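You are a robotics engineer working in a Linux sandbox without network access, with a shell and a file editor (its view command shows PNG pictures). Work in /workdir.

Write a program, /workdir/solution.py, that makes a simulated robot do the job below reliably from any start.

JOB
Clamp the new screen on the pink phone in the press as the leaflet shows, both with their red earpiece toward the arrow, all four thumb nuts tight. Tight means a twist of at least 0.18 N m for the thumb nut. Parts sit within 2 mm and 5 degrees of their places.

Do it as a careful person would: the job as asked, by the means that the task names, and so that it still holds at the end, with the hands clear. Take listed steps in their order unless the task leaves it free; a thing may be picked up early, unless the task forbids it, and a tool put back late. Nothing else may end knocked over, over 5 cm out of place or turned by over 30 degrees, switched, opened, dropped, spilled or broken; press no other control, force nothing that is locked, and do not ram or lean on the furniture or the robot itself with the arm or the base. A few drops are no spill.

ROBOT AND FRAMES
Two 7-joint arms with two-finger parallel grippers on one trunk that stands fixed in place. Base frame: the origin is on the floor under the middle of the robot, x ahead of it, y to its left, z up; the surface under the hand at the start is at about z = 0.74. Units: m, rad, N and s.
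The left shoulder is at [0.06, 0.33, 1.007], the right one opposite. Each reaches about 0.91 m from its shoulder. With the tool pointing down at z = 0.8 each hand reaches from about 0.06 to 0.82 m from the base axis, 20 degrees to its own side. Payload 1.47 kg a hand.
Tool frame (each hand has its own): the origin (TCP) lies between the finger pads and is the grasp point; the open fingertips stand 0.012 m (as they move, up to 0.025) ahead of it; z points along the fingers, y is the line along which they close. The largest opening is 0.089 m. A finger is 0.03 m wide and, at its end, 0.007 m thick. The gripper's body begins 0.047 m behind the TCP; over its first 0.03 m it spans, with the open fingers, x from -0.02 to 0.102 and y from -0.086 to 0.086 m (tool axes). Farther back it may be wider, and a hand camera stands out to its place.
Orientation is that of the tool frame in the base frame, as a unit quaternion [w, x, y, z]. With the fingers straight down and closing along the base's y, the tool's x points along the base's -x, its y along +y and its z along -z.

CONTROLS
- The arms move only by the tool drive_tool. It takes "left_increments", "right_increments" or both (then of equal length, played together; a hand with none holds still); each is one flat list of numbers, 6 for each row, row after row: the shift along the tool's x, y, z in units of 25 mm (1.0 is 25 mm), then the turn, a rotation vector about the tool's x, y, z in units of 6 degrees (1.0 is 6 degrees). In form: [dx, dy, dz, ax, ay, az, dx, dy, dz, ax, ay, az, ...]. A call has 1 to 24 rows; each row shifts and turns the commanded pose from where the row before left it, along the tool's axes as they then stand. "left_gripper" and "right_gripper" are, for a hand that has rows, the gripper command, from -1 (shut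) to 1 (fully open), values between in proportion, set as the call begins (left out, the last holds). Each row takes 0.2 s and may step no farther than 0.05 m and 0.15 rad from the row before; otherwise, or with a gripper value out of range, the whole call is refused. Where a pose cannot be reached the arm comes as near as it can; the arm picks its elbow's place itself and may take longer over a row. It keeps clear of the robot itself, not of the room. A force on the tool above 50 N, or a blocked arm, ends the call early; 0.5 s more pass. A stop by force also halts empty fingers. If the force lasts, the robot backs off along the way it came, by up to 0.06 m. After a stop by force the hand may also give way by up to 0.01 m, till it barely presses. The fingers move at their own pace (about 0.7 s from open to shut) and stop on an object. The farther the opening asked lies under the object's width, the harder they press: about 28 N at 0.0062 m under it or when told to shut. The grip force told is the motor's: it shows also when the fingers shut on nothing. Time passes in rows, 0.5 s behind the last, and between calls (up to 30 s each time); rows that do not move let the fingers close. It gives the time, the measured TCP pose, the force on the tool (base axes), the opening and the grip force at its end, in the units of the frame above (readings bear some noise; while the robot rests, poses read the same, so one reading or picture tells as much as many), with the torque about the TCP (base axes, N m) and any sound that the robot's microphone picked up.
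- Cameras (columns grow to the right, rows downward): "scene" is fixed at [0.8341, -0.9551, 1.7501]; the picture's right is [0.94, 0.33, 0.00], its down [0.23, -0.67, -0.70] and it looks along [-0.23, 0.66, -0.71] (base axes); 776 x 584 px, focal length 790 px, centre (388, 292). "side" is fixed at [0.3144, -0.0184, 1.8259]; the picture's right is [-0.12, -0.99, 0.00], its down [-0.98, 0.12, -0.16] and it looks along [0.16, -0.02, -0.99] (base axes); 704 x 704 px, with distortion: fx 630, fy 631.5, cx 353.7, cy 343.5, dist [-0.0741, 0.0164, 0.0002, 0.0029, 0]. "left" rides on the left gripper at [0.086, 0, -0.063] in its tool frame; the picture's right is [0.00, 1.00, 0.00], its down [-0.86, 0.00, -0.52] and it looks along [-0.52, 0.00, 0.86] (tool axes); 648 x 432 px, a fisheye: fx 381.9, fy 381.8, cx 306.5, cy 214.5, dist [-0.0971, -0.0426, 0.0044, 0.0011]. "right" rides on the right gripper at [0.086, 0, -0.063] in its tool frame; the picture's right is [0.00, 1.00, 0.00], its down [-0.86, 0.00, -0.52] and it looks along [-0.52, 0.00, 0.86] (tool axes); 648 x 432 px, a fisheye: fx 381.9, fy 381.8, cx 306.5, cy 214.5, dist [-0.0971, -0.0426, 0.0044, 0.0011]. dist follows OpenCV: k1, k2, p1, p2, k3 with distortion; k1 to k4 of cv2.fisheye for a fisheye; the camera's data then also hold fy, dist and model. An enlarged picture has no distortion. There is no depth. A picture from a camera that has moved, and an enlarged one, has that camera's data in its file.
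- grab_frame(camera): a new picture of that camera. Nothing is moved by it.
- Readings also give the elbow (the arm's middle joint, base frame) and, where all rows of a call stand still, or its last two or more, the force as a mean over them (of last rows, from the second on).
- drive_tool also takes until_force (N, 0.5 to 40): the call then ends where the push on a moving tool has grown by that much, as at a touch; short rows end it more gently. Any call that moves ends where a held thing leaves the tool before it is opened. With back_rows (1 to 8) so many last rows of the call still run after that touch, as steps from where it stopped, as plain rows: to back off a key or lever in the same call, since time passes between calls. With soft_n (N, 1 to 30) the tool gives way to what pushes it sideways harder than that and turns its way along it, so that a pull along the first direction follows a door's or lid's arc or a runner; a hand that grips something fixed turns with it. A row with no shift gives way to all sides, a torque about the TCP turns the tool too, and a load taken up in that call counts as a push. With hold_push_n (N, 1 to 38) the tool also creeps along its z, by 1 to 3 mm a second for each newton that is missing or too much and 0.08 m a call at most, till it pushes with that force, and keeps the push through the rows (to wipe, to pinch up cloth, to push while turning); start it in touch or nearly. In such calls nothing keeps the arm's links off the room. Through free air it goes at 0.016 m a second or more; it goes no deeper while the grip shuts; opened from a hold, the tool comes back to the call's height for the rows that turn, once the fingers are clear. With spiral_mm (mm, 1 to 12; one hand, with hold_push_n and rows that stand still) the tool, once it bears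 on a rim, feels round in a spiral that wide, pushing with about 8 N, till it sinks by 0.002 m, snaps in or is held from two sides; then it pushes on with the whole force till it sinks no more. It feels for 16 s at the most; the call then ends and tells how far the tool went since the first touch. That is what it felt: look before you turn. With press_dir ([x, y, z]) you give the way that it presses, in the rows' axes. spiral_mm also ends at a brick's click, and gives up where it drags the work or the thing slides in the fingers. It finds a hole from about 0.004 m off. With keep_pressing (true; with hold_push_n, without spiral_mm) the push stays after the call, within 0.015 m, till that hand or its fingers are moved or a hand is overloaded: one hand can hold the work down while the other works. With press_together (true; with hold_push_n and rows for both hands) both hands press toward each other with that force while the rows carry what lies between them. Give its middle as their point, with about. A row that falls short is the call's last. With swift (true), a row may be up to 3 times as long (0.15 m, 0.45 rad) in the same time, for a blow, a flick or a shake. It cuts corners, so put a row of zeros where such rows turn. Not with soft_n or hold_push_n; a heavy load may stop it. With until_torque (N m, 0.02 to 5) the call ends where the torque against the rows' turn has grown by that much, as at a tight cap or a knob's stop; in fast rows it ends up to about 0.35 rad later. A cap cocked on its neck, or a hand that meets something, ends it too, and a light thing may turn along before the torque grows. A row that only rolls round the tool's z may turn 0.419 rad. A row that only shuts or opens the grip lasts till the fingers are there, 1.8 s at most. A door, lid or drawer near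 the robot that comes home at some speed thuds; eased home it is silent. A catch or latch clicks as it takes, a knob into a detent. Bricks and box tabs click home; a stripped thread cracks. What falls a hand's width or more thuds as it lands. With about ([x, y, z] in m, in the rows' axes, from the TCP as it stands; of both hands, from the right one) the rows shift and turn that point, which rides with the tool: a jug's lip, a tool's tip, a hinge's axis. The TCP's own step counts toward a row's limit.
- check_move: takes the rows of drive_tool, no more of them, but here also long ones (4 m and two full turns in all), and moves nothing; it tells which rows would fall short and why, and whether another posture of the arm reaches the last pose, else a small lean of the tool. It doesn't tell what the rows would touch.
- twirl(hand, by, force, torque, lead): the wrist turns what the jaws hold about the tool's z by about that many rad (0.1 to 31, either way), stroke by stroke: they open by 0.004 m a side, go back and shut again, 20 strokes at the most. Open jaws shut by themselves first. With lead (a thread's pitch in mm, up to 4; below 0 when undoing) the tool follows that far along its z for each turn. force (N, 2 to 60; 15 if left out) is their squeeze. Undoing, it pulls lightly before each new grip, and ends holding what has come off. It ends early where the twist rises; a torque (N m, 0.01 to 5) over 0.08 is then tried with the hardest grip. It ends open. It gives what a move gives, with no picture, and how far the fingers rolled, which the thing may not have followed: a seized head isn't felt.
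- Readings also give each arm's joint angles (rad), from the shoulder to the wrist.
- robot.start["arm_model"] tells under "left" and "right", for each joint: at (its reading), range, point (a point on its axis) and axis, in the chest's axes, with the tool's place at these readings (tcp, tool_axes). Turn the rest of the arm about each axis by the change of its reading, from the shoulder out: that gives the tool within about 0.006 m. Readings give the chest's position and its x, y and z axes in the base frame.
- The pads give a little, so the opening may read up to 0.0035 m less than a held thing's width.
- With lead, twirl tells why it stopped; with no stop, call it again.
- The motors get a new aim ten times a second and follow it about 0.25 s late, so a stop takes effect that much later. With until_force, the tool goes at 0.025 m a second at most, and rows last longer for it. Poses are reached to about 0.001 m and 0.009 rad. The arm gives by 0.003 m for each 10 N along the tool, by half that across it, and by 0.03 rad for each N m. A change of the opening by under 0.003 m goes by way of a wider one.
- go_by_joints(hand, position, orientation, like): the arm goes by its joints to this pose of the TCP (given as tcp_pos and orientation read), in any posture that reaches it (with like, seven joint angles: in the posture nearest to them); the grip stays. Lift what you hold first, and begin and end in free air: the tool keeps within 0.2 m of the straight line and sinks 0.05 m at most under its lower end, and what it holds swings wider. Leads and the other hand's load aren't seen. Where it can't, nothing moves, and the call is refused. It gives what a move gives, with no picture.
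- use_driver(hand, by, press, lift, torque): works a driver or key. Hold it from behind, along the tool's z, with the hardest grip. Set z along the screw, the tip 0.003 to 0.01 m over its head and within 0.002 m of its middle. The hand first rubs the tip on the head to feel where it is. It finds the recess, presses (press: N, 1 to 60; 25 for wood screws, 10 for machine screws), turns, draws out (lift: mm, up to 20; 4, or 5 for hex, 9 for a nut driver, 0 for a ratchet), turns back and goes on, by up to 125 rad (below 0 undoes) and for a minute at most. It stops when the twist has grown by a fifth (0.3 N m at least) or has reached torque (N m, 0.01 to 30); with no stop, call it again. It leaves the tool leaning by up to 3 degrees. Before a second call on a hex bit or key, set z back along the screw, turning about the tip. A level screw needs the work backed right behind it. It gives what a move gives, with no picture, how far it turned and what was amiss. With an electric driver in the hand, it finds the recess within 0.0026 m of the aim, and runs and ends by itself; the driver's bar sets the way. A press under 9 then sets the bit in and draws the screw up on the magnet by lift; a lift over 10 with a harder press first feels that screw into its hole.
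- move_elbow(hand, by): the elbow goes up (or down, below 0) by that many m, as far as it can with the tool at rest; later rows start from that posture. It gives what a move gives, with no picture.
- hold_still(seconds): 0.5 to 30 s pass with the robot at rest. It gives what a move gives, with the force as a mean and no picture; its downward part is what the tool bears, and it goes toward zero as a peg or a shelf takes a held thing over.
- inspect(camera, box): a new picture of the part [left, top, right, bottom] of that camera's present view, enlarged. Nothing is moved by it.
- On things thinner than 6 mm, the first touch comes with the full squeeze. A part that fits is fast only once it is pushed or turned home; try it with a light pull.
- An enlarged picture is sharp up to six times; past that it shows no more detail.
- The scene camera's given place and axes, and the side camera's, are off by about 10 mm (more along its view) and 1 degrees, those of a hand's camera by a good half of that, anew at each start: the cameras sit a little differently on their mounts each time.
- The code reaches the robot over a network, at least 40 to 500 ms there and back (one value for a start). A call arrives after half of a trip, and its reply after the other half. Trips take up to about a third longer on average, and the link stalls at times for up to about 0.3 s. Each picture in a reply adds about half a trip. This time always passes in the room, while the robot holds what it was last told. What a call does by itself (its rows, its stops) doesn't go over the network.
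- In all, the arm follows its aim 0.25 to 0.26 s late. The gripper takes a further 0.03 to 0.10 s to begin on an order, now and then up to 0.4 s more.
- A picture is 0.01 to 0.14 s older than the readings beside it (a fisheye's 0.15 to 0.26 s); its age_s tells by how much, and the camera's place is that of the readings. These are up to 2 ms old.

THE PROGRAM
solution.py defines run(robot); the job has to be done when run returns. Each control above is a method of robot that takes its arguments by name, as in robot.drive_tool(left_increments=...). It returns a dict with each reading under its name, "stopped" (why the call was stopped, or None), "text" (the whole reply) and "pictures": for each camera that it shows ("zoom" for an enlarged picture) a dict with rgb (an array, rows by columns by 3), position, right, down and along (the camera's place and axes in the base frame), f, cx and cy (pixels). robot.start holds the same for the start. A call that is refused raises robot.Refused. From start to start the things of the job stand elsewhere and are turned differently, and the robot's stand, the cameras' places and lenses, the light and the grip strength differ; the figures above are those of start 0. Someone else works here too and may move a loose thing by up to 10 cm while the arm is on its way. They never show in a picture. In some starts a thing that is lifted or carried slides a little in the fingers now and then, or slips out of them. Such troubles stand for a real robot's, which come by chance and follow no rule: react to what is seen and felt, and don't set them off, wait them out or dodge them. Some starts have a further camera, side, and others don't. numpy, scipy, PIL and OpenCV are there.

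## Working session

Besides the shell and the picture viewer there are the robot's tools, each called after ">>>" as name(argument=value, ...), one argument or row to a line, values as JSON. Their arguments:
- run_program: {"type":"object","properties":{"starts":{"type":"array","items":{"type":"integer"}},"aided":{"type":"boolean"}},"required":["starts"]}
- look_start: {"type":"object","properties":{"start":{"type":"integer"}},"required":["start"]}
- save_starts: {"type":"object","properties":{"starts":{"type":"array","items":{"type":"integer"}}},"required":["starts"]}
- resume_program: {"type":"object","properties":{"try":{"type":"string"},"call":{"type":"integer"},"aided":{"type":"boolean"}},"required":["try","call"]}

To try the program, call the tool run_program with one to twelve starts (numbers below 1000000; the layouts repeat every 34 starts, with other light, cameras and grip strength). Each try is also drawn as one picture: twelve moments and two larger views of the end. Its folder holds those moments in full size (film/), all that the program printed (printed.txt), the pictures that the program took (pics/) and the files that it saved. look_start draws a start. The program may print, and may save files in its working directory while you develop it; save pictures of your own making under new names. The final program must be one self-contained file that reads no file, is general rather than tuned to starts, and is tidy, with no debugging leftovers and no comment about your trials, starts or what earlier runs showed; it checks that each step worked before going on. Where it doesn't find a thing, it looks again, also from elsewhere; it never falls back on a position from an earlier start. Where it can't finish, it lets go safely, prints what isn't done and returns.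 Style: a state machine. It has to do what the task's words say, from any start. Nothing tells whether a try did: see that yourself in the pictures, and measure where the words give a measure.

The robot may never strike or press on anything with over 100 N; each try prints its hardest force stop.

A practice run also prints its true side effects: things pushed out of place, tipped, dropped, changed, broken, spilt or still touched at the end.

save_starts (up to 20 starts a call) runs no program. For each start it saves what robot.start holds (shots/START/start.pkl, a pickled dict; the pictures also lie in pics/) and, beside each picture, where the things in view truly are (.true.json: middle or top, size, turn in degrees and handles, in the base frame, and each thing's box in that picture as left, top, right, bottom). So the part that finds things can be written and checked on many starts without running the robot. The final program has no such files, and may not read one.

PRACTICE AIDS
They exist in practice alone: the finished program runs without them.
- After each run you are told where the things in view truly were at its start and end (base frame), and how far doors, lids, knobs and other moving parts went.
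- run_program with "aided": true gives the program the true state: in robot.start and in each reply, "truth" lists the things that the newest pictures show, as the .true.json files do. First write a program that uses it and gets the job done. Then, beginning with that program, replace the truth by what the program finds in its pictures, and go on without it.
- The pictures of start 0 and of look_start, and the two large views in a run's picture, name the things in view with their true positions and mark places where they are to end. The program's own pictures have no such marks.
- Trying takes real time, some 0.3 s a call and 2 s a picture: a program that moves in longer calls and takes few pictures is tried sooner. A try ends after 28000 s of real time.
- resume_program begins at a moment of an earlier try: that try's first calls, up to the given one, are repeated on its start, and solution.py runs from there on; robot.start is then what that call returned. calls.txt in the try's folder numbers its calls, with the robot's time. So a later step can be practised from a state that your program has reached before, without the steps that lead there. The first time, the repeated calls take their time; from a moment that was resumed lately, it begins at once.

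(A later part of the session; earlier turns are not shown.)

```bash
cd /workdir && wc -l src/*.py dev/hooks.py && cat src/a_sight.py
```

```text
  505 src/a_sight.py
  102 src/b_bench.py
  193 src/c_arm.py
  185 src/d_plan.py
  508 src/e_job.py
   77 dev/hooks.py
 1570 total
"""Clamp a new screen on the pink phone in the press.

The hand cameras are calibrated on the press, then a state machine takes each part in turn:
find it, grasp it, measure how it sits in the fingers, seat it and look whether it is seated.
Poses are 4 x 4 matrices in the base frame; a part's origin is the middle of its underside.
"""
from dataclasses import dataclass, field
from enum import Enum, auto
from itertools import chain, product

import cv2
import numpy as np
from numpy.linalg import inv, norm
from scipy.optimize import least_squares
from scipy.spatial.transform import Rotation

MM = 1e-3
DEG = np.pi / 180
UP = np.array([0.0, 0.0, 1.0])


# ---------------------------------------------------------------- geometry

def frame(place=(0, 0, 0), turn=(0, 0, 0)):
    """The pose with this origin and this rotation vector."""
    pose = np.eye(4)
    pose[:3, :3] = cv2.Rodrigues(np.array(turn, float))[0]
    pose[:3, 3] = place
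    return pose


def yawed(angle):
    return frame(turn=(0, 0, angle))


def raised(pose, height):
    return frame((0, 0, height)) @ pose


def apply(pose, points):
    return points @ pose[:3, :3].T + pose[:3, 3]


def turn_of(pose):
    return Rotation.from_matrix(pose[:3, :3]).as_rotvec()


def tilt_of(pose):
    """The angle between a pose's z axis and the vertical, up or down."""
    return np.arccos(min(1.0, abs(pose[2, 2])))


def distance(a, b):
    return norm(a[:3, 3] - b[:3, 3])


def close(a, b, length):
    """Whether two poses differ by less than a length, a degree counting as 1.5 mm."""
    return distance(a, b) < length and norm(turn_of(inv(a) @ b)) < length / (1.5 * MM) * DEG


def at_height(flat, z):
    return np.concatenate([flat, np.full(flat.shape[:-1] + (1,), z)], -1)


def rounded(half_x, half_y, radius, x=0.0):
    """A rectangle with round corners, counterclockwise; given in mm, returned in m."""
    points = []
    for k, (sx, sy) in enumerate([(1, 1), (-1, 1), (-1, -1), (1, -1)]):
        for a in (k + np.linspace(0, 1, 7)) * np.pi / 2:
            points.append((x + sx * (half_x - radius) + radius * np.cos(a),
                           sy * (half_y - radius) + radius * np.sin(a)))
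    return np.array(points) * MM


def strip(x0, x1, half_y):
    return rounded((x1 - x0) / 2, half_y, 0, (x0 + x1) / 2)


def disc(radius):
    return rounded(radius, radius, radius)


def along_outline(polygon, spacing):
    """Evenly spaced points on a polygon, and its outward normals there."""
    steps = np.roll(polygon, -1, 0) - polygon
    lengths = norm(steps, axis=1)
    ends = np.cumsum(lengths)
    count = max(16, int(ends[-1] / spacing))
    places = (np.arange(count) + 0.5) * ends[-1] / count
    side = np.searchsorted(ends, places)
    heading = steps[side] / lengths[side, None]
    points = polygon[side] + heading * (places - ends[side] + lengths[side])[:, None]
    return points, heading[:, ::-1] * (1, -1)


# ---------------------------------------------------------------- the things of the job

MAT, LIGHT, GREEN, BLUE, GOLD, ROSE, PINK, RED, DARK, UNSEEN, ANY, SCARLET = range(12)
# log(red / green) and log(blue / green) of each colour, once balanced on the bench mat
TINTS = [(MAT, -0.24, -0.12), (LIGHT, 0.0, 0.0), (GREEN, -0.56, -0.31), (BLUE, -0.5, 0.6),
         (GOLD, 0.2, -0.9), (GOLD, 0.05, -0.5), (ROSE, 0.27, 0.08), (PINK, 0.65, 0.25),
         (RED, 1.0, -0.07), (RED, 0.55, -0.05)]
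MAT_RGB = np.array([0.77, 1.0, 0.885], np.float32)
# Thin red and pink marks blur into paler ones; a large red mark does not.
ALIKE = {PINK: (ROSE, PINK, RED), RED: (ROSE, PINK, RED), SCARLET: (RED,)}
AWAY, ALWAYS, FACING = -1, 0, 1


@dataclass(eq=False)
class Kind:
    """A prism with coloured marks on it, and how the fingers take it."""
    name: str
    outline: np.ndarray
    height: float
    colour: int
    sides: tuple                                # where its sides begin and end in a picture
    marks: list = field(default_factory=list)   # polygon, height, colour
    holes: list = field(default_factory=list)
    symmetry: int = 1                           # like turns about its axis; 0 if round
    width: float = 58 * MM                      # between the fingers
    levels: tuple = ()                          # fingertips over its underside: best, highest

    def __post_init__(self):
        low, high = self.sides
        rims = [(self.outline, high, self.colour, AWAY)]
        if low is not None:
            rims += [(self.outline, low, self.colour, FACING), (self.outline, high, ANY, FACING)]
        rims += [(polygon, z, colour, ALWAYS) for polygon, z, colour in self.marks
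                 if z <= self.height]
        rims += [(polygon, self.height, DARK, ALWAYS) for polygon in self.holes]
        self.radius = norm(self.outline, axis=1).max()
        self.rims = []
        for polygon, z, colour, when in rims:
            points, normals = along_outline(polygon, self.radius / 16)
            self.rims.append((at_height(points, z), at_height(normals, 0), colour, when))
        solids = [(self.outline, 0.0), (self.outline, self.height)]
        solids += [(polygon, z) for polygon, z, _ in self.marks if z > self.height]
        self.hull = np.vstack([at_height(along_outline(p, 6 * MM)[0], z) for p, z in solids])
        self.top = self.hull[:, 2].max()

    def edges(self, eye):
        """The edges that show from a place: points, tangents, outward directions and colour."""
        for points, normals, colour, when in self.rims:
            keep = when * ((eye - points) * normals).sum(1) >= 0
            yield points[keep], np.cross(UP, normals[keep]), normals[keep], colour


class Nut(Kind):
    """A wheel on a hub, which may lie any way up."""
    hub, bore = 7.9 * MM, 3.4 * MM
    spokes = at_height(along_outline(disc(13), 0.8 * MM)[1], 0)

    def edges(self, eye):
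        low, high = self.sides
        elevation = np.arctan2(eye[2] - (low + high) / 2, norm(eye[:2]))
        above = elevation > 0
        face, near, far = (UP, high, low) if above else (-UP, low, high)
        rim, hub, bore = self.spokes, self.spokes[::2], self.spokes[::4]
        facing = rim @ eye > self.radius
        rings = [(rim[~facing], self.radius, near, face, GOLD),
                 (rim[facing], self.radius, far, -face, ANY),
                 (hub[hub @ eye > self.hub] if above else hub, self.hub, 0.2 * MM, -UP, ANY)]
        if abs(elevation) > 20 * DEG:
            rings.append((bore, self.bore, self.height * above, 0 * UP, DARK))
        for normals, radius, z, outward, colour in rings:
            normals = normals[~self.hides(normals * radius + z * UP, eye)]
            yield normals * radius + z * UP, np.cross(UP, normals), normals + outward, colour
        flanks = rim[facing != np.roll(facing, 1)]
        levels = np.linspace(low + MM, high - MM, int(12 * np.cos(elevation)))
        normals = np.repeat(flanks, len(levels), 0)
        points = normals * self.radius + np.outer(np.tile(levels, len(flanks)), UP)
        yield points, np.tile(UP, (len(points), 1)), normals, ANY

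    def hides(self, points, eye):
        rays = (eye - points) / norm(eye - points, axis=1, keepdims=True)
        steps = points + np.arange(2, 20, 2)[:, None, None] * MM * rays
        radius = np.where(steps[..., 2] > self.sides[0], self.radius, self.hub)
        return ((norm(steps[..., :2], axis=-1) < radius - 0.3 * MM)
                & (steps[..., 2] > 0.3 * MM) & (steps[..., 2] < self.sides[1])).any(0)


# The press's studs in crosswise order, its guide pins, and their tops over its underside.
STUDS = np.array([(52, 44), (-52, -44), (52, -44), (-52, 44)]) * MM
PINS = np.array([(sx * x, sy * y) for x, y in [(62.35, 14), (36, 32.35)]
                 for sx, sy in product((1, -1), repeat=2)]) * MM
STUD_TOP, PIN_TOP = 50 * MM, 32 * MM
PITCH = 1 * MM

LAYER = rounded(58.85, 28.85, 8.3)
GREEN_PAD = Kind('green silicone pad', LAYER, 5 * MM, GREEN, (0.7 * MM, 4.7 * MM), symmetry=2,
                 levels=(0.7 * MM, 3 * MM))
PHONE = Kind('pink phone', LAYER, 8 * MM, PINK, (0.5 * MM, 7.3 * MM), levels=(1.5 * MM, 5 * MM),
             marks=[(strip(-53.3, -46.4, 19.85), 6.8 * MM, BLUE),
                    (strip(-43, 19, 22), 7.2 * MM, DARK),
                    (strip(22.9, 52.85, 23.95), 6.8 * MM, GREEN)])
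SCREEN = Kind('new screen', LAYER, 3 * MM, LIGHT, (0.3 * MM, 3 * MM), levels=(0.0, 1.5 * MM),
              marks=[(strip(-44.35, 44.35, 25.4), 3 * MM, DARK),
                     (strip(50.25, 52.6, 6.9), 3 * MM, RED)])
FOAM_PAD = Kind('yellow foam pad', rounded(58.7, 28.75, 8.3), 8 * MM, GOLD, (0.4 * MM, 7.8 * MM),
                symmetry=2, levels=(1.5 * MM, 5 * MM))
PLATE = Kind('pressure plate', strip(-66, 66, 56), 8 * MM, DARK, (0.0, 8 * MM), symmetry=2,
             marks=[(disc(13), 34 * MM, BLUE)], holes=[disc(3.6) + place for place in STUDS],
             width=26 * MM, levels=(20 * MM, 26 * MM))
NUT = Nut('thumb nut', disc(12.87), 15 * MM, GOLD, (4.4 * MM, 14.6 * MM), symmetry=0,
          width=25 * MM, levels=(3.5 * MM, 9.5 * MM))
PRESS = Kind('press', rounded(99.5, 61.6, 6), 12 * MM, LIGHT, (None, 12 * MM),
             marks=[(np.array([(76, -12), (94, 0), (76, 12)]) * MM, 12 * MM, SCARLET)])
STACK = [GREEN_PAD, PHONE, SCREEN, FOAM_PAD, PLATE]
EARPIECE = np.array(list(product((50.8, 51.4), range(-5, 6)))) * MM     # on phone and screen

LEAFLET_HALF_WIDTH, LEAFLET_DEPTH, LEAFLET_HEIGHT = 0.21, 0.193, 0.265
BOARD_HEIGHT = 6 * MM
BENCH_Z = 0.74

CELL = 2 * MM
GRID_ORIGIN = np.array([0.2, -0.6])
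GRID = np.stack(np.meshgrid(np.arange(420), np.arange(600)), -1) * CELL + GRID_ORIGIN


# ---------------------------------------------------------------- pictures

def picture_pose(picture):
    u, _, vt = np.linalg.svd(np.array([picture[k] for k in ('right', 'down', 'along')]).T)
    pose = frame(picture['position'])
    pose[:3, :3] = u @ vt
    return pose


class Camera:
    """A hand's camera: its stated mount, its calibrated mount and its white balance."""

    def __init__(self, picture, tool):
        self.stated = inv(tool) @ picture_pose(picture)
        self.mount = self.stated
        self.lens = {key: picture.get(key) for key in ('f', 'fy', 'cx', 'cy', 'model', 'dist')}
        self.size = np.array(picture['rgb'].shape[1::-1])
        pixels = picture['rgb'][::4, ::4].reshape(-1, 3).astype(np.float32)
        mat = pixels[(pixels[:, 1] > 1.1 * pixels[:, 0]) & (pixels[:, 1] > 1.03 * pixels[:, 2])]
        self.gains = MAT_RGB / np.median(mat if len(mat) else pixels, 0)


def to_pixels(lens, rays):
    """Project points given in a camera's own axes."""
    across = np.maximum(norm(rays[..., :2], axis=-1), 1e-9)
    if lens.get('model') == 'fisheye':
        angle = np.minimum(np.arctan2(across, rays[..., 2]), 1.2)
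        scale = angle * np.polyval([*lens['dist'][::-1], 1], angle ** 2) / across
    else:
        scale = 1 / np.maximum(rays[..., 2], 1e-3)
    focal = (lens['f'], lens.get('fy') or lens['f'])
    return rays[..., :2] * scale[..., None] * focal + (lens['cx'], lens['cy'])


def sample(image, pixels, method=cv2.INTER_LINEAR, outside=0):
    flat = pixels.reshape(len(pixels), -1, 2).astype(np.float32)
    values = cv2.remap(image, flat, None, method, borderValue=outside)
    return values.reshape(pixels.shape[:-1] + image.shape[2:])


def looks(labels, colour):
    return np.isin(labels, ALIKE.get(colour, colour))


class View:
    """One picture of a hand's camera, with each pixel sorted into a colour."""

    def __init__(self, picture, camera, tool_place, opening):
        self.lens, self.camera, self.opening = picture, camera, opening
        self.tool = picture_pose(picture) @ inv(camera.stated)
        self.tool[:3, 3] = tool_place
        self.rgb = cv2.GaussianBlur(picture['rgb'].astype(np.float32), (0, 0), 0.7) * camera.gains
        self.brightness = self.rgb.max(2)
        logs = np.log(self.rgb + 0.05)
        red, blue = logs[..., 0] - logs[..., 1], logs[..., 2] - logs[..., 1]
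        nearest = np.argmin([(red - r) ** 2 + (blue - b) ** 2 for _, r, b in TINTS], 0)
        self.labels = np.array([colour for colour, _, _ in TINTS], np.uint8)[nearest]
        self.labels[self.brightness < np.where(self.labels == LIGHT, 0.6, 0.22)] = DARK

    @property
    def pose(self):
        return self.tool @ self.camera.mount

    def project(self, points):
        return to_pixels(self.lens, apply(inv(self.pose), points))

    def behind_fingers(self, points):
        """Whether the fingers may stand between the camera and these points."""
        eye = self.camera.mount[:3, 3]
        rays = apply(inv(self.tool), points) - eye
        hidden = np.zeros(points.shape[:-1], bool)
        for x in (0.02, 0.0, -0.02):
            share = (x - eye[0]) / np.minimum(rays[..., 0], -1e-6)
            side = np.abs(eye[1] + share * rays[..., 1]) - self.opening / 2
            z = eye[2] + share * rays[..., 2]
            hidden |= (z < 0.036) & (side > -0.008) & (side < 0.024 + 1.5 * np.maximum(-z, 0))
        return hidden

    def colours(self, points):
        """The colour seen at each point; the fingers and the lens's black rim count as unseen."""
        labels = sample(self.labels, self.project(points), cv2.INTER_NEAREST, UNSEEN)
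        rays = apply(inv(self.pose), points)
        off_axis = np.arctan2(norm(rays[..., :2], axis=-1), rays[..., 2])
        doubtful = (labels == DARK) & (self.behind_fingers(points) | (off_axis > 0.8))
        labels[doubtful | (off_axis > 1.0)] = UNSEEN
        return labels

    def likeness(self, colour):
        """An image that falls by about one at an edge where this colour ends."""
        if colour == DARK:
            return -np.log(self.brightness + 0.05) / 0.6
        return looks(self.labels, colour).astype(np.float32)


# ---------------------------------------------------------------- finding things

def pattern(kind):
    """A kind's patches as seen from above: polygon, polygons cut out, colour, whether it is so."""
    marks = [polygon for polygon, _, _ in kind.marks]
    half = np.abs(kind.outline).max(0)
    patches = [(kind.outline, marks, kind.colour, True)]
    patches += [(polygon, [], colour, True) for polygon, _, colour in kind.marks]
    if kind is not SCREEN:
        inner, outer = (kind.outline * (1 + gap * MM / half) for gap in (4, 14))
        patches.append((outer, [inner], kind.colour, False))
    return patches


def match_pattern(patches, labels, yaws):
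    """For each cell of a colour map, how well the pattern fits there at best, and at which yaw."""
    seen = (labels != UNSEEN).astype(np.float32)
    best, best_yaw = np.zeros_like(seen), np.zeros_like(seen)
    for yaw in yaws:
        turn = yawed(yaw)[:2, :2]
        size = np.abs(np.vstack([p[0] for p in patches]) @ turn.T).max(0) // CELL + 2
        score = 0
        for polygon, cuts, colour, wanted in patches:
            kernel = np.zeros((2 * size[::-1] + 1).astype(int), np.float32)
            for shape, value in [(polygon, 1)] + [(cut, 0) for cut in cuts]:
                corners = np.round((shape @ turn.T / CELL + size) * 16).astype(np.int32)
                cv2.fillPoly(kernel, [corners], value, shift=4)
            hits = (looks(labels, colour) == wanted) * seen
            if kernel.sum() < 150 and kernel.size > 1500:       # a small mark is easily missed
                hits = cv2.dilate(hits, np.ones((5, 5), np.uint8))
            kernel /= kernel.sum()
            share, visible = (cv2.filter2D(m, -1, kernel, borderType=cv2.BORDER_CONSTANT)
                              for m in (hits, seen))
            score = score + np.minimum(share / np.maximum(visible, 0.6), 1) / len(patches)
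        best_yaw[score > best] = yaw
        best = np.maximum(best, score)
    return best, best_yaw


def search(kind, view, z, allowed):
    """Rough poses at which a view may show this kind with its underside near z, best first."""
    labels = view.colours(at_height(GRID, z + kind.height))
    labels[~allowed] = UNSEEN
    telling = kind.marks[0][2] if kind in (PRESS, PLATE, SCREEN) else kind.colour
    rows, columns = np.nonzero(looks(labels, telling))
    if len(rows) < 8:
        return []
    pad = int(2 * kind.radius / CELL) + 8
    part = np.s_[max(0, rows.min() - pad):rows.max() + pad,
                 max(0, columns.min() - pad):columns.max() + pad]
    yaws = np.arange(0, 360 / kind.symmetry, 10) * DEG if kind.symmetry else [0.0]
    score, yaw = match_pattern(pattern(kind), labels[part], yaws)
    found = []
    while score.max() > 0.68 and len(found) < 6:
        cell = np.unravel_index(score.argmax(), score.shape)
        place = GRID[part][cell]
        found.append((float(score[cell]), frame((*place, z), (0, 0, yaw[cell]))))
        score[norm(GRID[part] - place, axis=-1) < max(0.8 * kind.radius, 0.02)] = 0
    return found


def find_edges(kind, pose, view, reach):
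    """Seek the kind's edges within reach of where the pose puts them.

    Returns the model points found, their pixels, the picture's normals scaled to m a pixel,
    and how many points should be in sight.
    """
    eye = view.pose[:3, 3]
    found, in_sight = [], 0
    for local, tangents, normals, colour in kind.edges(apply(inv(pose), eye)):
        points, outward = apply(pose, local), normals @ pose[:3, :3].T
        pixels = view.project(points)
        keep = ((pixels > 4) & (pixels < np.array(view.rgb.shape[1::-1]) - 5)).all(1)
        if kind is not PLATE and keep.any():
            keep &= np.any([view.colours(points + side * MM * outward) != UNSEEN
                            for side in (-2, 2)], 0)
        if not keep.any():
            continue
        local, points, outward, pixels = local[keep], points[keep], outward[keep], pixels[keep]
        in_sight += len(local)
        tangent = view.project(points + 0.1 * MM * tangents[keep] @ pose[:3, :3].T) - pixels
        tangent /= norm(tangent, axis=1, keepdims=True) + 1e-12
        normal = tangent[:, ::-1] * (1, -1)
        shift = view.project(points + 0.1 * MM * outward) - pixels
        normal *= np.sign((normal * shift).sum(1, keepdims=True))
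        pixel_size = norm(points - eye, axis=1) / view.lens['f']
        span = max(2.0, reach / np.median(pixel_size))
        offsets = np.arange(-span - 4, span + 4.1, 0.5)
        lines = (pixels[:, None, None] + offsets[:, None, None] * normal[:, None, None]
                 + np.array([-1.0, 0, 1])[:, None] * tangent[:, None, None])
        profile = sample(view.rgb, lines).mean(2)
        step = norm(profile[:, 9:-5] - profile[:, 5:-9], axis=-1)
        left, middle, right = step[:, :-2], step[:, 1:-1], step[:, 2:]
        merit = middle * (middle >= left) * (middle >= right)
        if colour != ANY:
            like = cv2.blur(sample(view.likeness(colour), lines).mean(2), (5, 1))
            merit *= np.clip(like[:, 3:-13] - like[:, 13:-3], 0, 1)
        merit *= 1 - 0.5 * (offsets[8:-8] / span) ** 2
        rows, peak = np.arange(len(local)), merit.argmax(1)
        a, b, c = left[rows, peak], middle[rows, peak], right[rows, peak]
        offset = offsets[8:-8][peak] + 0.25 * (a - c) / np.minimum(a - 2 * b + c, -1e-6)
        good = merit[rows, peak] > 0.02
        found.append(np.c_[local, pixels + offset[:, None] * normal,
                           normal * pixel_size[:, None]][good])
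    table = np.vstack(found) if found else np.zeros((0, 7))
    return table[:, :3], table[:, 3:5], table[:, 5:], in_sight


def misfit(pose, view, edges):
    """How far, in m, each edge point lies from where the pose puts it."""
    local, pixels, normals, _ = edges
    return ((view.project(apply(pose, local)) - pixels) * normals).sum(1)


def fit(kind, guess, view, reach=8 * MM, rise=10 * MM, tip=10 * DEG):
    """Fit a pose to the edges in a view; rise and tip tell how far off the guess may be.

    Returns the pose and the share of its edges that the view confirms.
    """
    doubt = np.array([0.03, 0.03, rise, tip, tip, 0.3])
    pixel_size = distance(guess, view.pose) / view.lens['f']
    pose, nudges = guess, [frame(d[:3], d[3:]) for d in np.eye(6) * 1e-5]
    for span in np.geomspace(reach, max(0.8 * MM, 2 * pixel_size), 7):
        edges = find_edges(kind, pose, view, span)
        if len(edges[0]) < 12:
            return guess, 0.0
        spread = max(span / 5, 0.5 * pixel_size)
        for _ in range(3):
            error = misfit(pose, view, edges)
            slopes = np.array([misfit(pose @ n, view, edges) - error for n in nudges]).T / 1e-5
            weight = 25 / len(error) / (spread ** 2 + error ** 2)
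            drift = inv(guess) @ pose
            change = -np.linalg.solve(
                slopes.T * weight @ slopes + np.diag(doubt ** -2),
                slopes.T * weight @ error + np.r_[drift[:3, 3], turn_of(drift)] / doubt ** 2)
            pose = pose @ frame(change[:3], change[3:])
    near = misfit(pose, view, edges) / max(0.35 * MM, 1.2 * pixel_size)
    return pose, np.exp(-near ** 2 / 2).sum() / max(edges[3], 24)


def fit_closely(kind, guess, view):
    """The best of many fits, since one fit may settle on the wrong one of two close edges."""
    best = max((fit(kind, guess, view, reach) for reach in (7 * MM, 2.5 * MM)), key=share_of)
    for _ in range(2):
        pose, share = best
        ray = (view.pose[:3, 3] - pose[:3, 3]) / distance(view.pose, pose)
        nudges = [(ray * 3 * MM, (0, 0, 0)), ((0, 0, 0), (4 * DEG, 0, 0)),
                  ((0, 0, 0), (0, 3 * DEG, 0)), ((0, 0, 2 * MM), (0, 0, 0))]
        for (shift, turn), sign in product(nudges, (1, -1)):
            start = frame(sign * np.array(shift)) @ pose @ frame(turn=sign * np.array(turn))
            best = max(best, fit(kind, start, view, 1.8 * MM), key=share_of)
        if best[1] < share + 0.03:
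            break
    return best


def share_of(result):
    return result[1]


def shows_earpiece(kind, pose, view):
    return looks(view.colours(apply(pose, at_height(EARPIECE, kind.height))), RED).mean() > 0.4


def calibrate(views, press):
    """Adjust the cameras' mounts and the press's pose to its edges in all these views.

    Returns the press's pose and the median misfit.
    """
    cameras = list({id(view.camera): view.camera for view in views}.values())
    sightings = []
    for view in views:
        pose, share = fit(PRESS, press, view, 14 * MM, 20 * MM, 3 * DEG)
        if share > 0.6:
            sightings.append((view, find_edges(PRESS, pose, view, 0.8 * MM)))
    if any(sum(view.camera is camera for view, _ in sightings) < 3 for camera in cameras):
        return press, np.inf

    def set_up(x):
        for camera, change in zip(cameras, x[4:].reshape(-1, 6)):
            camera.mount = camera.stated @ frame(change[:3], change[3:])
        return press @ frame(x[:3], (0, 0, x[3]))

    def errors(x):
        pose = set_up(x)
        return np.concatenate([misfit(pose, view, edges) for view, edges in sightings] + [x / 50])

    x = np.zeros(4 + 6 * len(cameras))
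    for spread in (5 * MM, 0.5 * MM, 0.12 * MM):
        x = least_squares(errors, x, loss='cauchy', f_scale=spread, x_scale=MM).x
    return set_up(x), np.median(np.abs(errors(x)))
```

```bash
cd /workdir && cat src/b_bench.py src/c_arm.py
```

```text
# ---------------------------------------------------------------- the bench as a height map

COLOUR_HEIGHTS = np.array([0, 6, 21, 50, 26, 13, 21, 21, 24, 30]) * MM


def inside(polygon, margin=0.0):
    """The cells of the grid that lie within a margin of the convex hull of some points."""
    cells = np.zeros(GRID.shape[:2], np.uint8)
    corners = np.round((polygon[:, :2] - GRID_ORIGIN) / CELL * 16).astype(np.int32)
    cv2.fillConvexPoly(cells, cv2.convexHull(corners), 1, shift=4)
    return grown(cells, margin) > 0


def grown(image, margin):
    size = 2 * int(round(margin / CELL)) + 1
    return cv2.dilate(image, cv2.getStructuringElement(cv2.MORPH_ELLIPSE, (size, size)))


def look_up(image, points):
    cells = np.round((points[..., :2] - GRID_ORIGIN) / CELL).astype(int)
    return image[np.clip(cells[..., 1], 0, image.shape[0] - 1),
                 np.clip(cells[..., 0], 0, image.shape[1] - 1)]


class Bench:
    """What lies where on the bench: a colour map, and the press and leaflet as solids."""

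    def __init__(self):
        self.z = BENCH_Z
        self.labels = np.full(GRID.shape[:2], UNSEEN, np.uint8)
        self.detail = np.zeros(GRID.shape[:2])
        self.press = None
        self.leaflet = None     # origin in the middle of its front edge, x toward its back
        self.fitted = []        # kind and pose of each part that is in the press

    def take_in(self, view, allowed=True, ageing=0.6):
        """Copy a view's colours into the map wherever it shows the bench well enough."""
        points = at_height(GRID, self.z + BOARD_HEIGHT)
        labels = cv2.medianBlur(view.colours(points), 3)
        rays = view.pose[:3, 3] - points
        detail = rays[..., 2] / (rays ** 2).sum(-1)
        self.detail *= ageing
        better = allowed & (labels != UNSEEN) & (detail > self.detail)
        self.labels[better], self.detail[better] = labels[better], detail[better]

    def covered_by(self, kind, pose, view):
        """The cells that a thing stands on, or hides in a view."""
        points, eye = apply(pose, kind.hull), view.pose[:3, 3]
        stretch = (eye[2] - self.z - BOARD_HEIGHT) / (eye[2] - points[:, 2:])
        return inside(np.vstack([points, eye + (points - eye) * stretch]), 3 * MM)

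    def find_leaflet(self):
        """Find the leaflet: a long straight edge with the mat before it and print behind it."""
        half = LEAFLET_HALF_WIDTH / MM
        patches = [(strip(6, 18, half - 4), [], LIGHT, True),
                   (strip(18, 150, half - 4), [], MAT, False),
                   (strip(-12, -2, half), [], MAT, True),
                   (strip(-2, 10, half + 20), [strip(-9, 19, half + 6)], MAT, True)]
        score, yaw = match_pattern(patches, self.labels, np.arange(-30, 31, 2) * DEG)
        cell = np.unravel_index(score.argmax(), score.shape)
        if score[cell] > 0.75:
            self.leaflet = frame((*GRID[cell], self.z), (0, 0, yaw[cell]))

    def leaflet_corners(self):
        return apply(self.leaflet, np.array([
            (x, side * LEAFLET_HALF_WIDTH, z) for side in (1, -1)
            for x, z in [(0, 0), (LEAFLET_DEPTH, 0), (LEAFLET_DEPTH, LEAFLET_HEIGHT)]]))

    def leaflet_gap(self, points):
        """How far the nearest of some points is from the leaflet's slope and sides."""
        x, y, z = apply(inv(self.leaflet), points).T
        before = (z * LEAFLET_DEPTH - x * LEAFLET_HEIGHT) / np.hypot(LEAFLET_DEPTH, LEAFLET_HEIGHT)
        return np.maximum(before, np.abs(y) - LEAFLET_HALF_WIDTH).min()

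    def in_sight(self, view):
        """The cells of the work area that the leaflet does not hide in a view."""
        corners, eye = self.leaflet_corners(), view.pose[:3, 3]
        drop = np.maximum(eye[2] - corners[:, 2:], 0.1 * (eye[2] - self.z))
        shadow = eye + (corners - eye) * (eye[2] - self.z) / drop
        near = np.abs(GRID[..., 1] - self.press[1, 3]) < 0.62
        return near & ~inside(np.vstack([corners, shadow]))

    def heights(self, without=None):
        """The top of everything but the leaflet, leaving out the colours of some cells."""
        heights = COLOUR_HEIGHTS[self.labels]
        if without is not None:
            heights[without] = 0
        heights[inside(self.leaflet_corners(), 4 * MM)] = 2 * MM
        base = apply(self.press, PRESS.hull)
        heights[inside(base, 4 * MM)] = 0
        heights[inside(base, 1 * MM)] = PRESS.height
        solids = [apply(pose, at_height(kind.outline, kind.height)) for kind, pose in self.fitted]
        solids += [apply(pose, at_height(polygon, z)) for kind, pose in self.fitted
                   for polygon, z, _ in kind.marks if z > kind.height]
        solids += [apply(self.press, at_height(disc(3) + place, top))
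                   for places, top in ((PINS, PIN_TOP), (STUDS, STUD_TOP)) for place in places]
        for points in solids:
            cells = inside(points)
            heights[cells] = np.maximum(heights[cells], points[:, 2].max() - self.z)
        return (heights + self.z).astype(np.float32)


# ---------------------------------------------------------------- an arm

DOWN = np.diag([-1.0, 1.0, -1.0, 1.0])      # the fingers straight down, at yaw zero
WRIST_BACK, WRIST_ASIDE = 0.2467, 0.076     # from the TCP to the middle of the wrist
REACH = 0.646                               # from the shoulder to the middle of the wrist
WRIST_TURNS = (35 * DEG, 325 * DEG)         # the tool's yaw against the arm, clear of the stops
FULL_OPENING = 0.0889
HALF_FINGER = 15 * MM


class Trouble(Exception):
    """A step did not go as planned."""


def fingertip(opening):
    """How far the fingertips stand ahead of the TCP; they swing forward as they close."""
    return np.sqrt(0.055 ** 2 - (opening / 2 - 0.0089) ** 2) - 0.0298


def finger_points(opening):
    tip, half = fingertip(opening), opening / 2
    return np.array([(x, side * (half + out * MM), tip - back * MM) for side in (1, -1)
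                     for x in np.linspace(-HALF_FINGER, HALF_FINGER, 7)
                     for out, back in [(0, 0), (3.5, 0), (7, 0), (0, 12), (9, 12), (11, 25)]])


def body_points(opening):
    """Points on the finger links, the camera, the gripper's body and the wrist."""
    tip, half = fingertip(opening), opening / 2
    points = [(x, side * (half + out), tip - back) for side in (1, -1) for x in (-0.015, 0.015)
              for out, back in [(0.025, 0.04), (0.042, 0.055), (0.042, 0.07)]]
    points += list(product((0.04, 0.07, 0.104), (-0.022, 0.022), (-0.047, -0.1)))
    points += [(radius * np.cos(a), 1.15 * radius * np.sin(a), z) for a in np.arange(12) * 30 * DEG
               for radius, z in [(0.04, -0.08), (0.045, -0.13), (0.05, -0.19), (0.055, -0.26)]]
    return np.array(points)


def split(tool):
    """A tool pose as its place, its lean from the vertical and its yaw."""
    axis = np.cross((0, 0, -1), tool[:3, 2])
    lean = axis * np.arctan2(norm(axis), -tool[2, 2]) / max(norm(axis), 1e-9)
    upright = frame(turn=-lean) @ tool @ DOWN
    return tool[:3, 3], lean, np.arctan2(upright[1, 0], upright[0, 0])


def joined(place, lean, yaw):
    return frame(place, lean) @ yawed(yaw) @ DOWN


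def backed(tool, length):
    return tool @ frame((0, 0, -length))


class Arm:
    def __init__(self, robot, hand):
        self.robot, self.hand, self.reading = robot, hand, robot.start
        self.side = 1 if hand == 'left' else -1
        self.shoulder = np.add(robot.start['chest position'],
                               robot.start['arm_model'][hand]['point'][0])
        self.home = joined(self.shoulder + (0.5, self.side * 0.19, -0.06), np.zeros(3), np.pi)
        self.camera = Camera(robot.start['pictures'][hand], self.tool)
        self.load = None        # the kind in the fingers
        self.hold = None        # its pose in the tool's frame

    def read(self, name):
        return self.reading[f'{self.hand}_{name}']

    @property
    def tool(self):
        w, x, y, z = self.read('orientation')
        return frame(self.read('tcp_pos'), Rotation.from_quat((x, y, z, w)).as_rotvec())

    @property
    def opening(self):
        return self.read('opening')

    @property
    def is_twisted(self):
        """Whether the upper arm or the forearm is rolled over, which costs reach."""
        joints = self.read('joint angles')
        return abs(joints[2]) > 1.4 or abs(joints[4]) > 1.8

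    def untwist(self):
        like = [-self.side * self.bearing(self.tool), 0.3, 0, 1.6, 0, 1.3,
                self.wrist_turn(self.tool) - np.pi]
        self.reading = self.robot.go_by_joints(hand=self.hand, position=self.read('tcp_pos'),
                                               orientation=self.read('orientation'), like=like)

    def stretch(self, tool):
        """The distance from the shoulder to the wrist that a tool pose takes."""
        x, y, z = apply(inv(backed(tool, WRIST_BACK)), self.shoulder)
        return np.hypot(z, np.hypot(x, y) - WRIST_ASIDE)

    def bearing(self, tool):
        x, y, _ = backed(tool, WRIST_BACK)[:3, 3] - self.shoulder
        return np.arctan2(y, x)

    def wrist_turn(self, tool):
        return self.side * (split(tool)[2] - self.bearing(tool)) % (2 * np.pi)

    def reaches(self, tool, spare=0.0):
        return (0.25 < self.stretch(tool) <= REACH - spare
                and WRIST_TURNS[0] < self.wrist_turn(tool) < WRIST_TURNS[1])

    def drawn_in(self, tool):
        """The pose, shifted toward the shoulder as far as the arm's reach demands."""
        inward = -np.array([np.cos(self.bearing(tool)), np.sin(self.bearing(tool)), 0])
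        for _ in range(150):
            if self.stretch(tool) <= REACH:
                break
            tool = frame(inward * 2 * MM) @ tool
        return tool

    def sweep(self, start, goal):
        """The poses from start to goal, with the wrist turning the way that avoids its stops."""
        now = self.read('joint angles')[6] + np.pi
        turn = now + (self.wrist_turn(start) - now + np.pi) % (2 * np.pi) - np.pi
        (place, lean, yaw), (place_to, lean_to, _) = split(start), split(goal)
        yaw_to = (yaw + self.side * (self.wrist_turn(goal) - turn)
                  + self.bearing(goal) - self.bearing(start))
        count = int(max(distance(start, goal) / 0.03,
                        (abs(yaw_to - yaw) + norm(lean_to - lean)) / 0.12)) + 1
        return [self.drawn_in(joined(place + (place_to - place) * t, lean + (lean_to - lean) * t,
                                     yaw + (yaw_to - yaw) * t))
                for t in np.linspace(0, 1, count + 1)]

    def follow(self, poses, step=0.04, **options):
        """Drive through the poses; returns whether a touch that was asked for ended the move."""
        rows, aims, last = [], [], self.tool
        for pose in poses:
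            move = inv(last) @ pose
            count = int(max(norm(move[:3, 3]) / step, norm(turn_of(move)) / 0.14)) + 1
            turn = turn_of(move) / count
            rows += [np.r_[frame(turn=-k * turn)[:3, :3] @ move[:3, 3] / count / 0.025,
                           turn / (6 * DEG)] for k in range(count)]
            aims += [last @ frame(move[:3, 3] * (k + 1) / count, turn * (k + 1))
                     for k in range(count)]
            last = pose
        for first in range(0, len(rows), 24):
            options[f'{self.hand}_increments'] = np.ravel(rows[first:first + 24]).tolist()
            self.reading = self.robot.drive_tool(**options)
            if self.load and self.opening < self.load.width - 8 * MM:
                name, self.load = self.load.name, None
                raise Trouble(f'the {name} has left the fingers')
            if self.reading['stopped']:
                if {'until_force', 'hold_push_n'} & set(options):
                    return True
                raise Trouble(f"the {self.hand} arm stopped: {self.reading['stopped']}")
            if 'hold_push_n' not in options and not close(self.tool, aims[:first + 24][-1], 0.02):
                raise Trouble(f'the {self.hand} arm cannot follow its way')
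        return False

    def settle(self, goal, within=0.4 * MM, **options):
        """Close in on a pose by the readings; returns whether a touch came first."""
        for attempt in range(10):
            miss = inv(self.tool) @ goal
            shift, turn = miss[:3, 3], turn_of(miss)
            allowed = within * (1 + 0.15 * attempt)
            if norm(shift * (1, 1, 0.6)) < allowed and norm(turn) < 18 * allowed:
                break
            gain = 0.75 if attempt else 1.0
            if self.follow([self.tool @ frame(gain * shift, gain * turn)], **options):
                return True
        if distance(self.tool, goal) > 3 * MM + within:
            raise Trouble(f'the {self.hand} arm falls short of its aim')
        return False

    def open_to(self, opening):
        command = float(np.clip(2 * opening / FULL_OPENING - 1, -1, 1))
        self.load = None
        self.reading = self.robot.drive_tool(**{f'{self.hand}_increments': [0.0] * 6,
                                                f'{self.hand}_gripper': command})

    def view_of(self, picture):
        return View(picture, self.camera, self.read('tcp_pos'), self.opening)

    def look(self):
        self.reading = self.robot.hold_still(seconds=0.5)
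        return self.view_of(self.robot.grab_frame(camera=self.hand)['pictures'][self.hand])

    def look_closely(self, kind, pose, margin):
        """An enlarged view of a thing that is expected at a pose."""
        self.reading = self.robot.hold_still(seconds=0.5)
        rays = apply(inv(self.tool @ self.camera.mount) @ pose, kind.hull)
        pixels = to_pixels(self.camera.lens, rays)
        pad = margin * self.camera.lens['f'] / norm(rays, axis=1).mean()
        size = self.camera.size
        half = np.minimum(np.ptp(pixels, axis=0).max() / 2 + pad, size / 2)
        middle = np.clip((pixels.min(0) + pixels.max(0)) / 2, half, size - half)
        box = [int(v) for v in (*(middle - half), *(middle + half))]
        return self.view_of(self.robot.inspect(camera=self.hand, box=box)['pictures']['zoom'])
```

```bash
cd /workdir && cat src/d_plan.py
```

```text
# ---------------------------------------------------------------- planning

HOVER = 0.07            # from where a thing is looked at before it is grasped
FINGER_ROOM = 4.5 * MM  # between each open finger and the thing
LOOSE_TOP = 45 * MM     # no loose thing stands higher over the bench, wherever it is moved
NUT_LEAN = 8 * DEG      # the wrist can still turn a nut while it leans this much


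class Obstacles:
    """The bench's heights, widened for the fingers, for the hand's body and for travel."""

    def __init__(self, bench, without=None):
        heights = bench.heights(without)
        self.bench = bench
        self.near, self.wide = grown(heights, 2 * MM), grown(heights, 8 * MM)
        self.far = np.maximum(grown(heights, 18 * MM), bench.z + LOOSE_TOP)

    def finger_gap(self, tool, opening):
        points = apply(tool, finger_points(opening))
        return (points[:, 2] - look_up(self.near, points)).min()

    def leaflet_gap(self, tool, opening):
        return self.bench.leaflet_gap(apply(tool, hand_points(opening)))

    def body_is_clear(self, tool, opening):
        points = apply(tool, body_points(opening))
        return ((points[:, 2] - look_up(self.wide, points)).min() > 4 * MM
                and self.leaflet_gap(tool, opening) > 3 * MM)

    def way_is_clear(self, poses, points):
        swept = np.vstack([apply(pose, points) for pose in poses])
        return min((swept[:, 2] - look_up(self.far, swept)).min(),
                   self.bench.leaflet_gap(swept)) > 12 * MM


def hand_points(opening):
    return np.vstack([finger_points(opening), body_points(opening)])


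def route(arm, goal, obstacles):
    """The lowest clear way to a pose: up, across and down."""
    start, points = arm.tool, hand_points(arm.opening)
    if arm.load:
        points = np.vstack([points, apply(arm.hold, arm.load.hull)])
    for z in min(start[2, 3], goal[2, 3]) + np.arange(0, 0.4, 0.005):
        across = arm.sweep(*(arm.drawn_in(raised(end, max(0, z - end[2, 3])))
                             for end in (start, goal)))
        between = [(a + b) / 2 for a, b in zip(across, across[1:])]
        if obstacles.way_is_clear(across + between, points):
            return across + [goal]
    raise Trouble('there is no clear way')


def viewpoints(arm, target, obstacles, count):
    """Tool poses that look at a point from directions as unlike as the arm can reach."""
    points, options = hand_points(FULL_OPENING), []
    for yaw, pitch, roll in product(range(0, 360, 20), (-10, 10, 30), (-18, 0, 18)):
        turned = yawed(yaw * DEG) @ DOWN @ frame(turn=(roll * DEG, pitch * DEG, 0))
        camera = turned @ arm.camera.mount
        for length in (0.22, 0.27, 0.32):
            tool = frame(target - camera[:3, 3] - length * camera[:3, 2]) @ turned
            if arm.reaches(tool, 0.015) and obstacles.way_is_clear([raised(tool, -0.02)], points):
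                cost = 4 * length + 0.1 * (tilt_of(tool) - camera[2, 2])
                options.append((np.r_[2 * tool[2, :2], tool[:2, 0]], cost, tool))
                break
    chosen = []
    while options and len(chosen) < count:
        chosen.append(max(options, key=lambda option: min(
            [norm(option[0] - other[0]) for other in chosen] + [2]) - option[1]))
        options = [option for option in options if option is not chosen[-1]]
    return sorted((tool for _, _, tool in chosen), key=arm.wrist_turn)


def plan_seating(arm, kind, hold, seats, obstacles, spare=0.0):
    """The seat that suits this arm and hold best; None if none does."""
    middle = apply(hold, np.array([0, 0, 0.6 * kind.height]))
    if kind is NUT and (tilt_of(hold) > NUT_LEAN or norm(middle[:2]) > 2 * MM):
        return None     # a nut has to lie on the axis that the wrist turns about
    tool_in_part, opening, options = inv(hold), kind.width + 2 * FINGER_ROOM, []
    for seat in seats:
        tool = seat @ tool_in_part
        turn = abs(arm.wrist_turn(tool) - np.pi)
        if not arm.reaches(raised(tool, 0.012), spare) or (kind is NUT and turn > 50 * DEG):
            continue
        if obstacles.finger_gap(tool, opening) > -2 * MM and obstacles.body_is_clear(tool, opening):
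            # Far studs go first, while it is still open which arm brings the next nut.
            far = norm(seat[:3, 3] - arm.shoulder) if kind is NUT else 0
            options.append((turn + 40 * max(0.0, arm.stretch(tool) - 0.63) - 30 * far, seat))
    return min(options, key=lambda option: option[0])[1] if options else None


def grips(kind):
    """Ways to take a kind: cost, the fingertips' frame at its underside, their lowest level."""
    if kind not in (NUT, PLATE):
        for yaw, shift in product((0, np.pi), (0, 7, -7, 15, -15, 30, -30)):
            yield abs(shift) / 12, yawed(yaw) @ DOWN @ frame((shift * MM, 0, 0)), kind.levels[0]
        return
    for yaw in np.arange(0, 360, 10) * DEG:
        for shift in (0, 4, -4, 8, -8):
            yield abs(shift) / 4, yawed(yaw) @ DOWN @ frame((shift * MM, 0, 0)), kind.levels[0]
        for lean in np.outer((3, 6, 12, 20, 30, 40, 50, 60), (DEG, -DEG)).ravel():
            # A steep hand grips with its fingers' lower corners, a little beyond the middle.
            shift = np.sign(lean) * 9 * MM if abs(lean) > 15 * DEG else 0.0
            tips = (yawed(yaw) @ DOWN @ frame((4 * MM * np.sin(lean), 0, 0), (0, lean, 0))
                    @ frame((shift, 0, 0)))
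            corner = (HALF_FINGER - abs(shift)) * np.sin(abs(lean))
            yield (abs(lean) / (12 * DEG) + 200 * abs(shift), tips,
                   max(kind.levels[0], corner + 1.5 * MM))


def fit_grip(kind, pose, tips, lowest, obstacles):
    """The tool's pose for a grip, raised over what lies beside the thing, and what that costs."""
    wide = kind.width + 2 * FINGER_ROOM
    tool = backed(pose @ raised(tips, lowest), fingertip(kind.width))
    lift = max(0.0, 0.5 * MM - min(obstacles.finger_gap(tool, opening)
                                   for opening in (wide, kind.width)))
    if tilt_of(tool) > 63 * DEG or lowest + lift > kind.levels[1]:
        return tool, np.inf
    tool = raised(tool, lift)
    way = [backed(tool, back) for back in np.linspace(0, HOVER, 6)]
    if not all(obstacles.body_is_clear(step, wide) and obstacles.finger_gap(step, wide) > 0
               for step in way):
        return tool, np.inf
    return tool, (4 * (lowest + lift - kind.levels[0]) / (kind.levels[1] - kind.levels[0])
                  + 250 * max(0.0, 0.02 - obstacles.leaflet_gap(tool, wide)))


def plan_grasp(arms, kind, pose, seats, obstacles, failed, inertia):
    """The best arm and tool pose to take a thing with, avoiding grasps that have failed.

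    Inertia is the cost of leaving the place where the hand hovers now.
    """
    best = (np.inf, None, None)
    for cost, tips, lowest in sorted(grips(kind), key=lambda grip: grip[0]):
        if cost > best[0]:
            break
        tool, extra = fit_grip(kind, pose, tips, lowest, obstacles)
        for arm in arms:
            if cost + extra > best[0] or not (arm.reaches(tool)
                                              and arm.reaches(backed(tool, HOVER / 3))):
                continue
            total = (cost + extra + 0.5 * abs(arm.wrist_turn(tool) - np.pi)
                     + 40 * max(0.0, arm.stretch(tool) - 0.6)
                     + 60 * max(0.0, -arm.side * tool[1, 3] - 0.18)
                     + inertia * (not close(arm.tool, backed(tool, HOVER), 0.03))
                     + 6 * sum(hand is arm and close(other, tool, 0.03) for hand, other in failed))
            if total < best[0]:
                direct = plan_seating(arm, kind, inv(tool) @ pose, seats, obstacles, 8 * MM)
                best = min(best, (total + 5 * (direct is None), arm, tool), key=lambda p: p[0])
    if best[1] is None:
        raise Trouble(f'the {kind.name} lies where no grasp fits')
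    return best[1:]


def plan_nut_grip(arms, nut):
    """The first arm that reaches a nut on its stud, and its tool pose, leaning only if it must."""
    middle = nut[:3, 3] + (0, 0, 0.6 * NUT.height)
    for lean, arm in product(np.arange(0, NUT_LEAN, DEG), arms):
        turned = joined(middle, np.zeros(3), arm.bearing(frame(middle)) + np.pi)
        tool = backed(turned @ frame(turn=(0, lean, 0)), fingertip(NUT.width) - 4.5 * MM)
        if arm.reaches(tool, 0.01):
            return arm, tool
    raise Trouble('no arm reaches a stud')


def plan_setting_aside(arm, arms, bench, obstacles):
    """A pose on the bare mat for what the arm holds, within easy reach of both arms."""
    room = cv2.distanceTransform((bench.heights() < bench.z + MM).astype(np.uint8),
                                 cv2.DIST_L2, 5)[::5, ::5] * CELL
    shoulders = np.array([other.shoulder[:2] for other in arms])
    for margin in (0.04, 0.025, 0.01):
        places = GRID[::5, ::5][room > arm.load.radius + margin]
        for place in sorted(places, key=lambda p: norm(p - arm.tool[:2, 3])):
            if norm(place - shoulders, axis=1).max() > 0.66 or abs(place[1]) > 0.18:
                continue
            for yaw in sorted(range(-180, 180, 20), key=abs):
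                pose = frame((*place, bench.z), turn_of(bench.press)) @ yawed(yaw * DEG)
                tool = pose @ inv(arm.hold)
                if (arm.reaches(tool, 0.02) and abs(arm.wrist_turn(tool) - np.pi) < 120 * DEG
                        and arm.stretch(tool) > 0.35
                        and obstacles.body_is_clear(raised(tool, 4 * MM), arm.opening)):
                    return pose
    raise Trouble(f'there is no free place for the {arm.load.name}')
```

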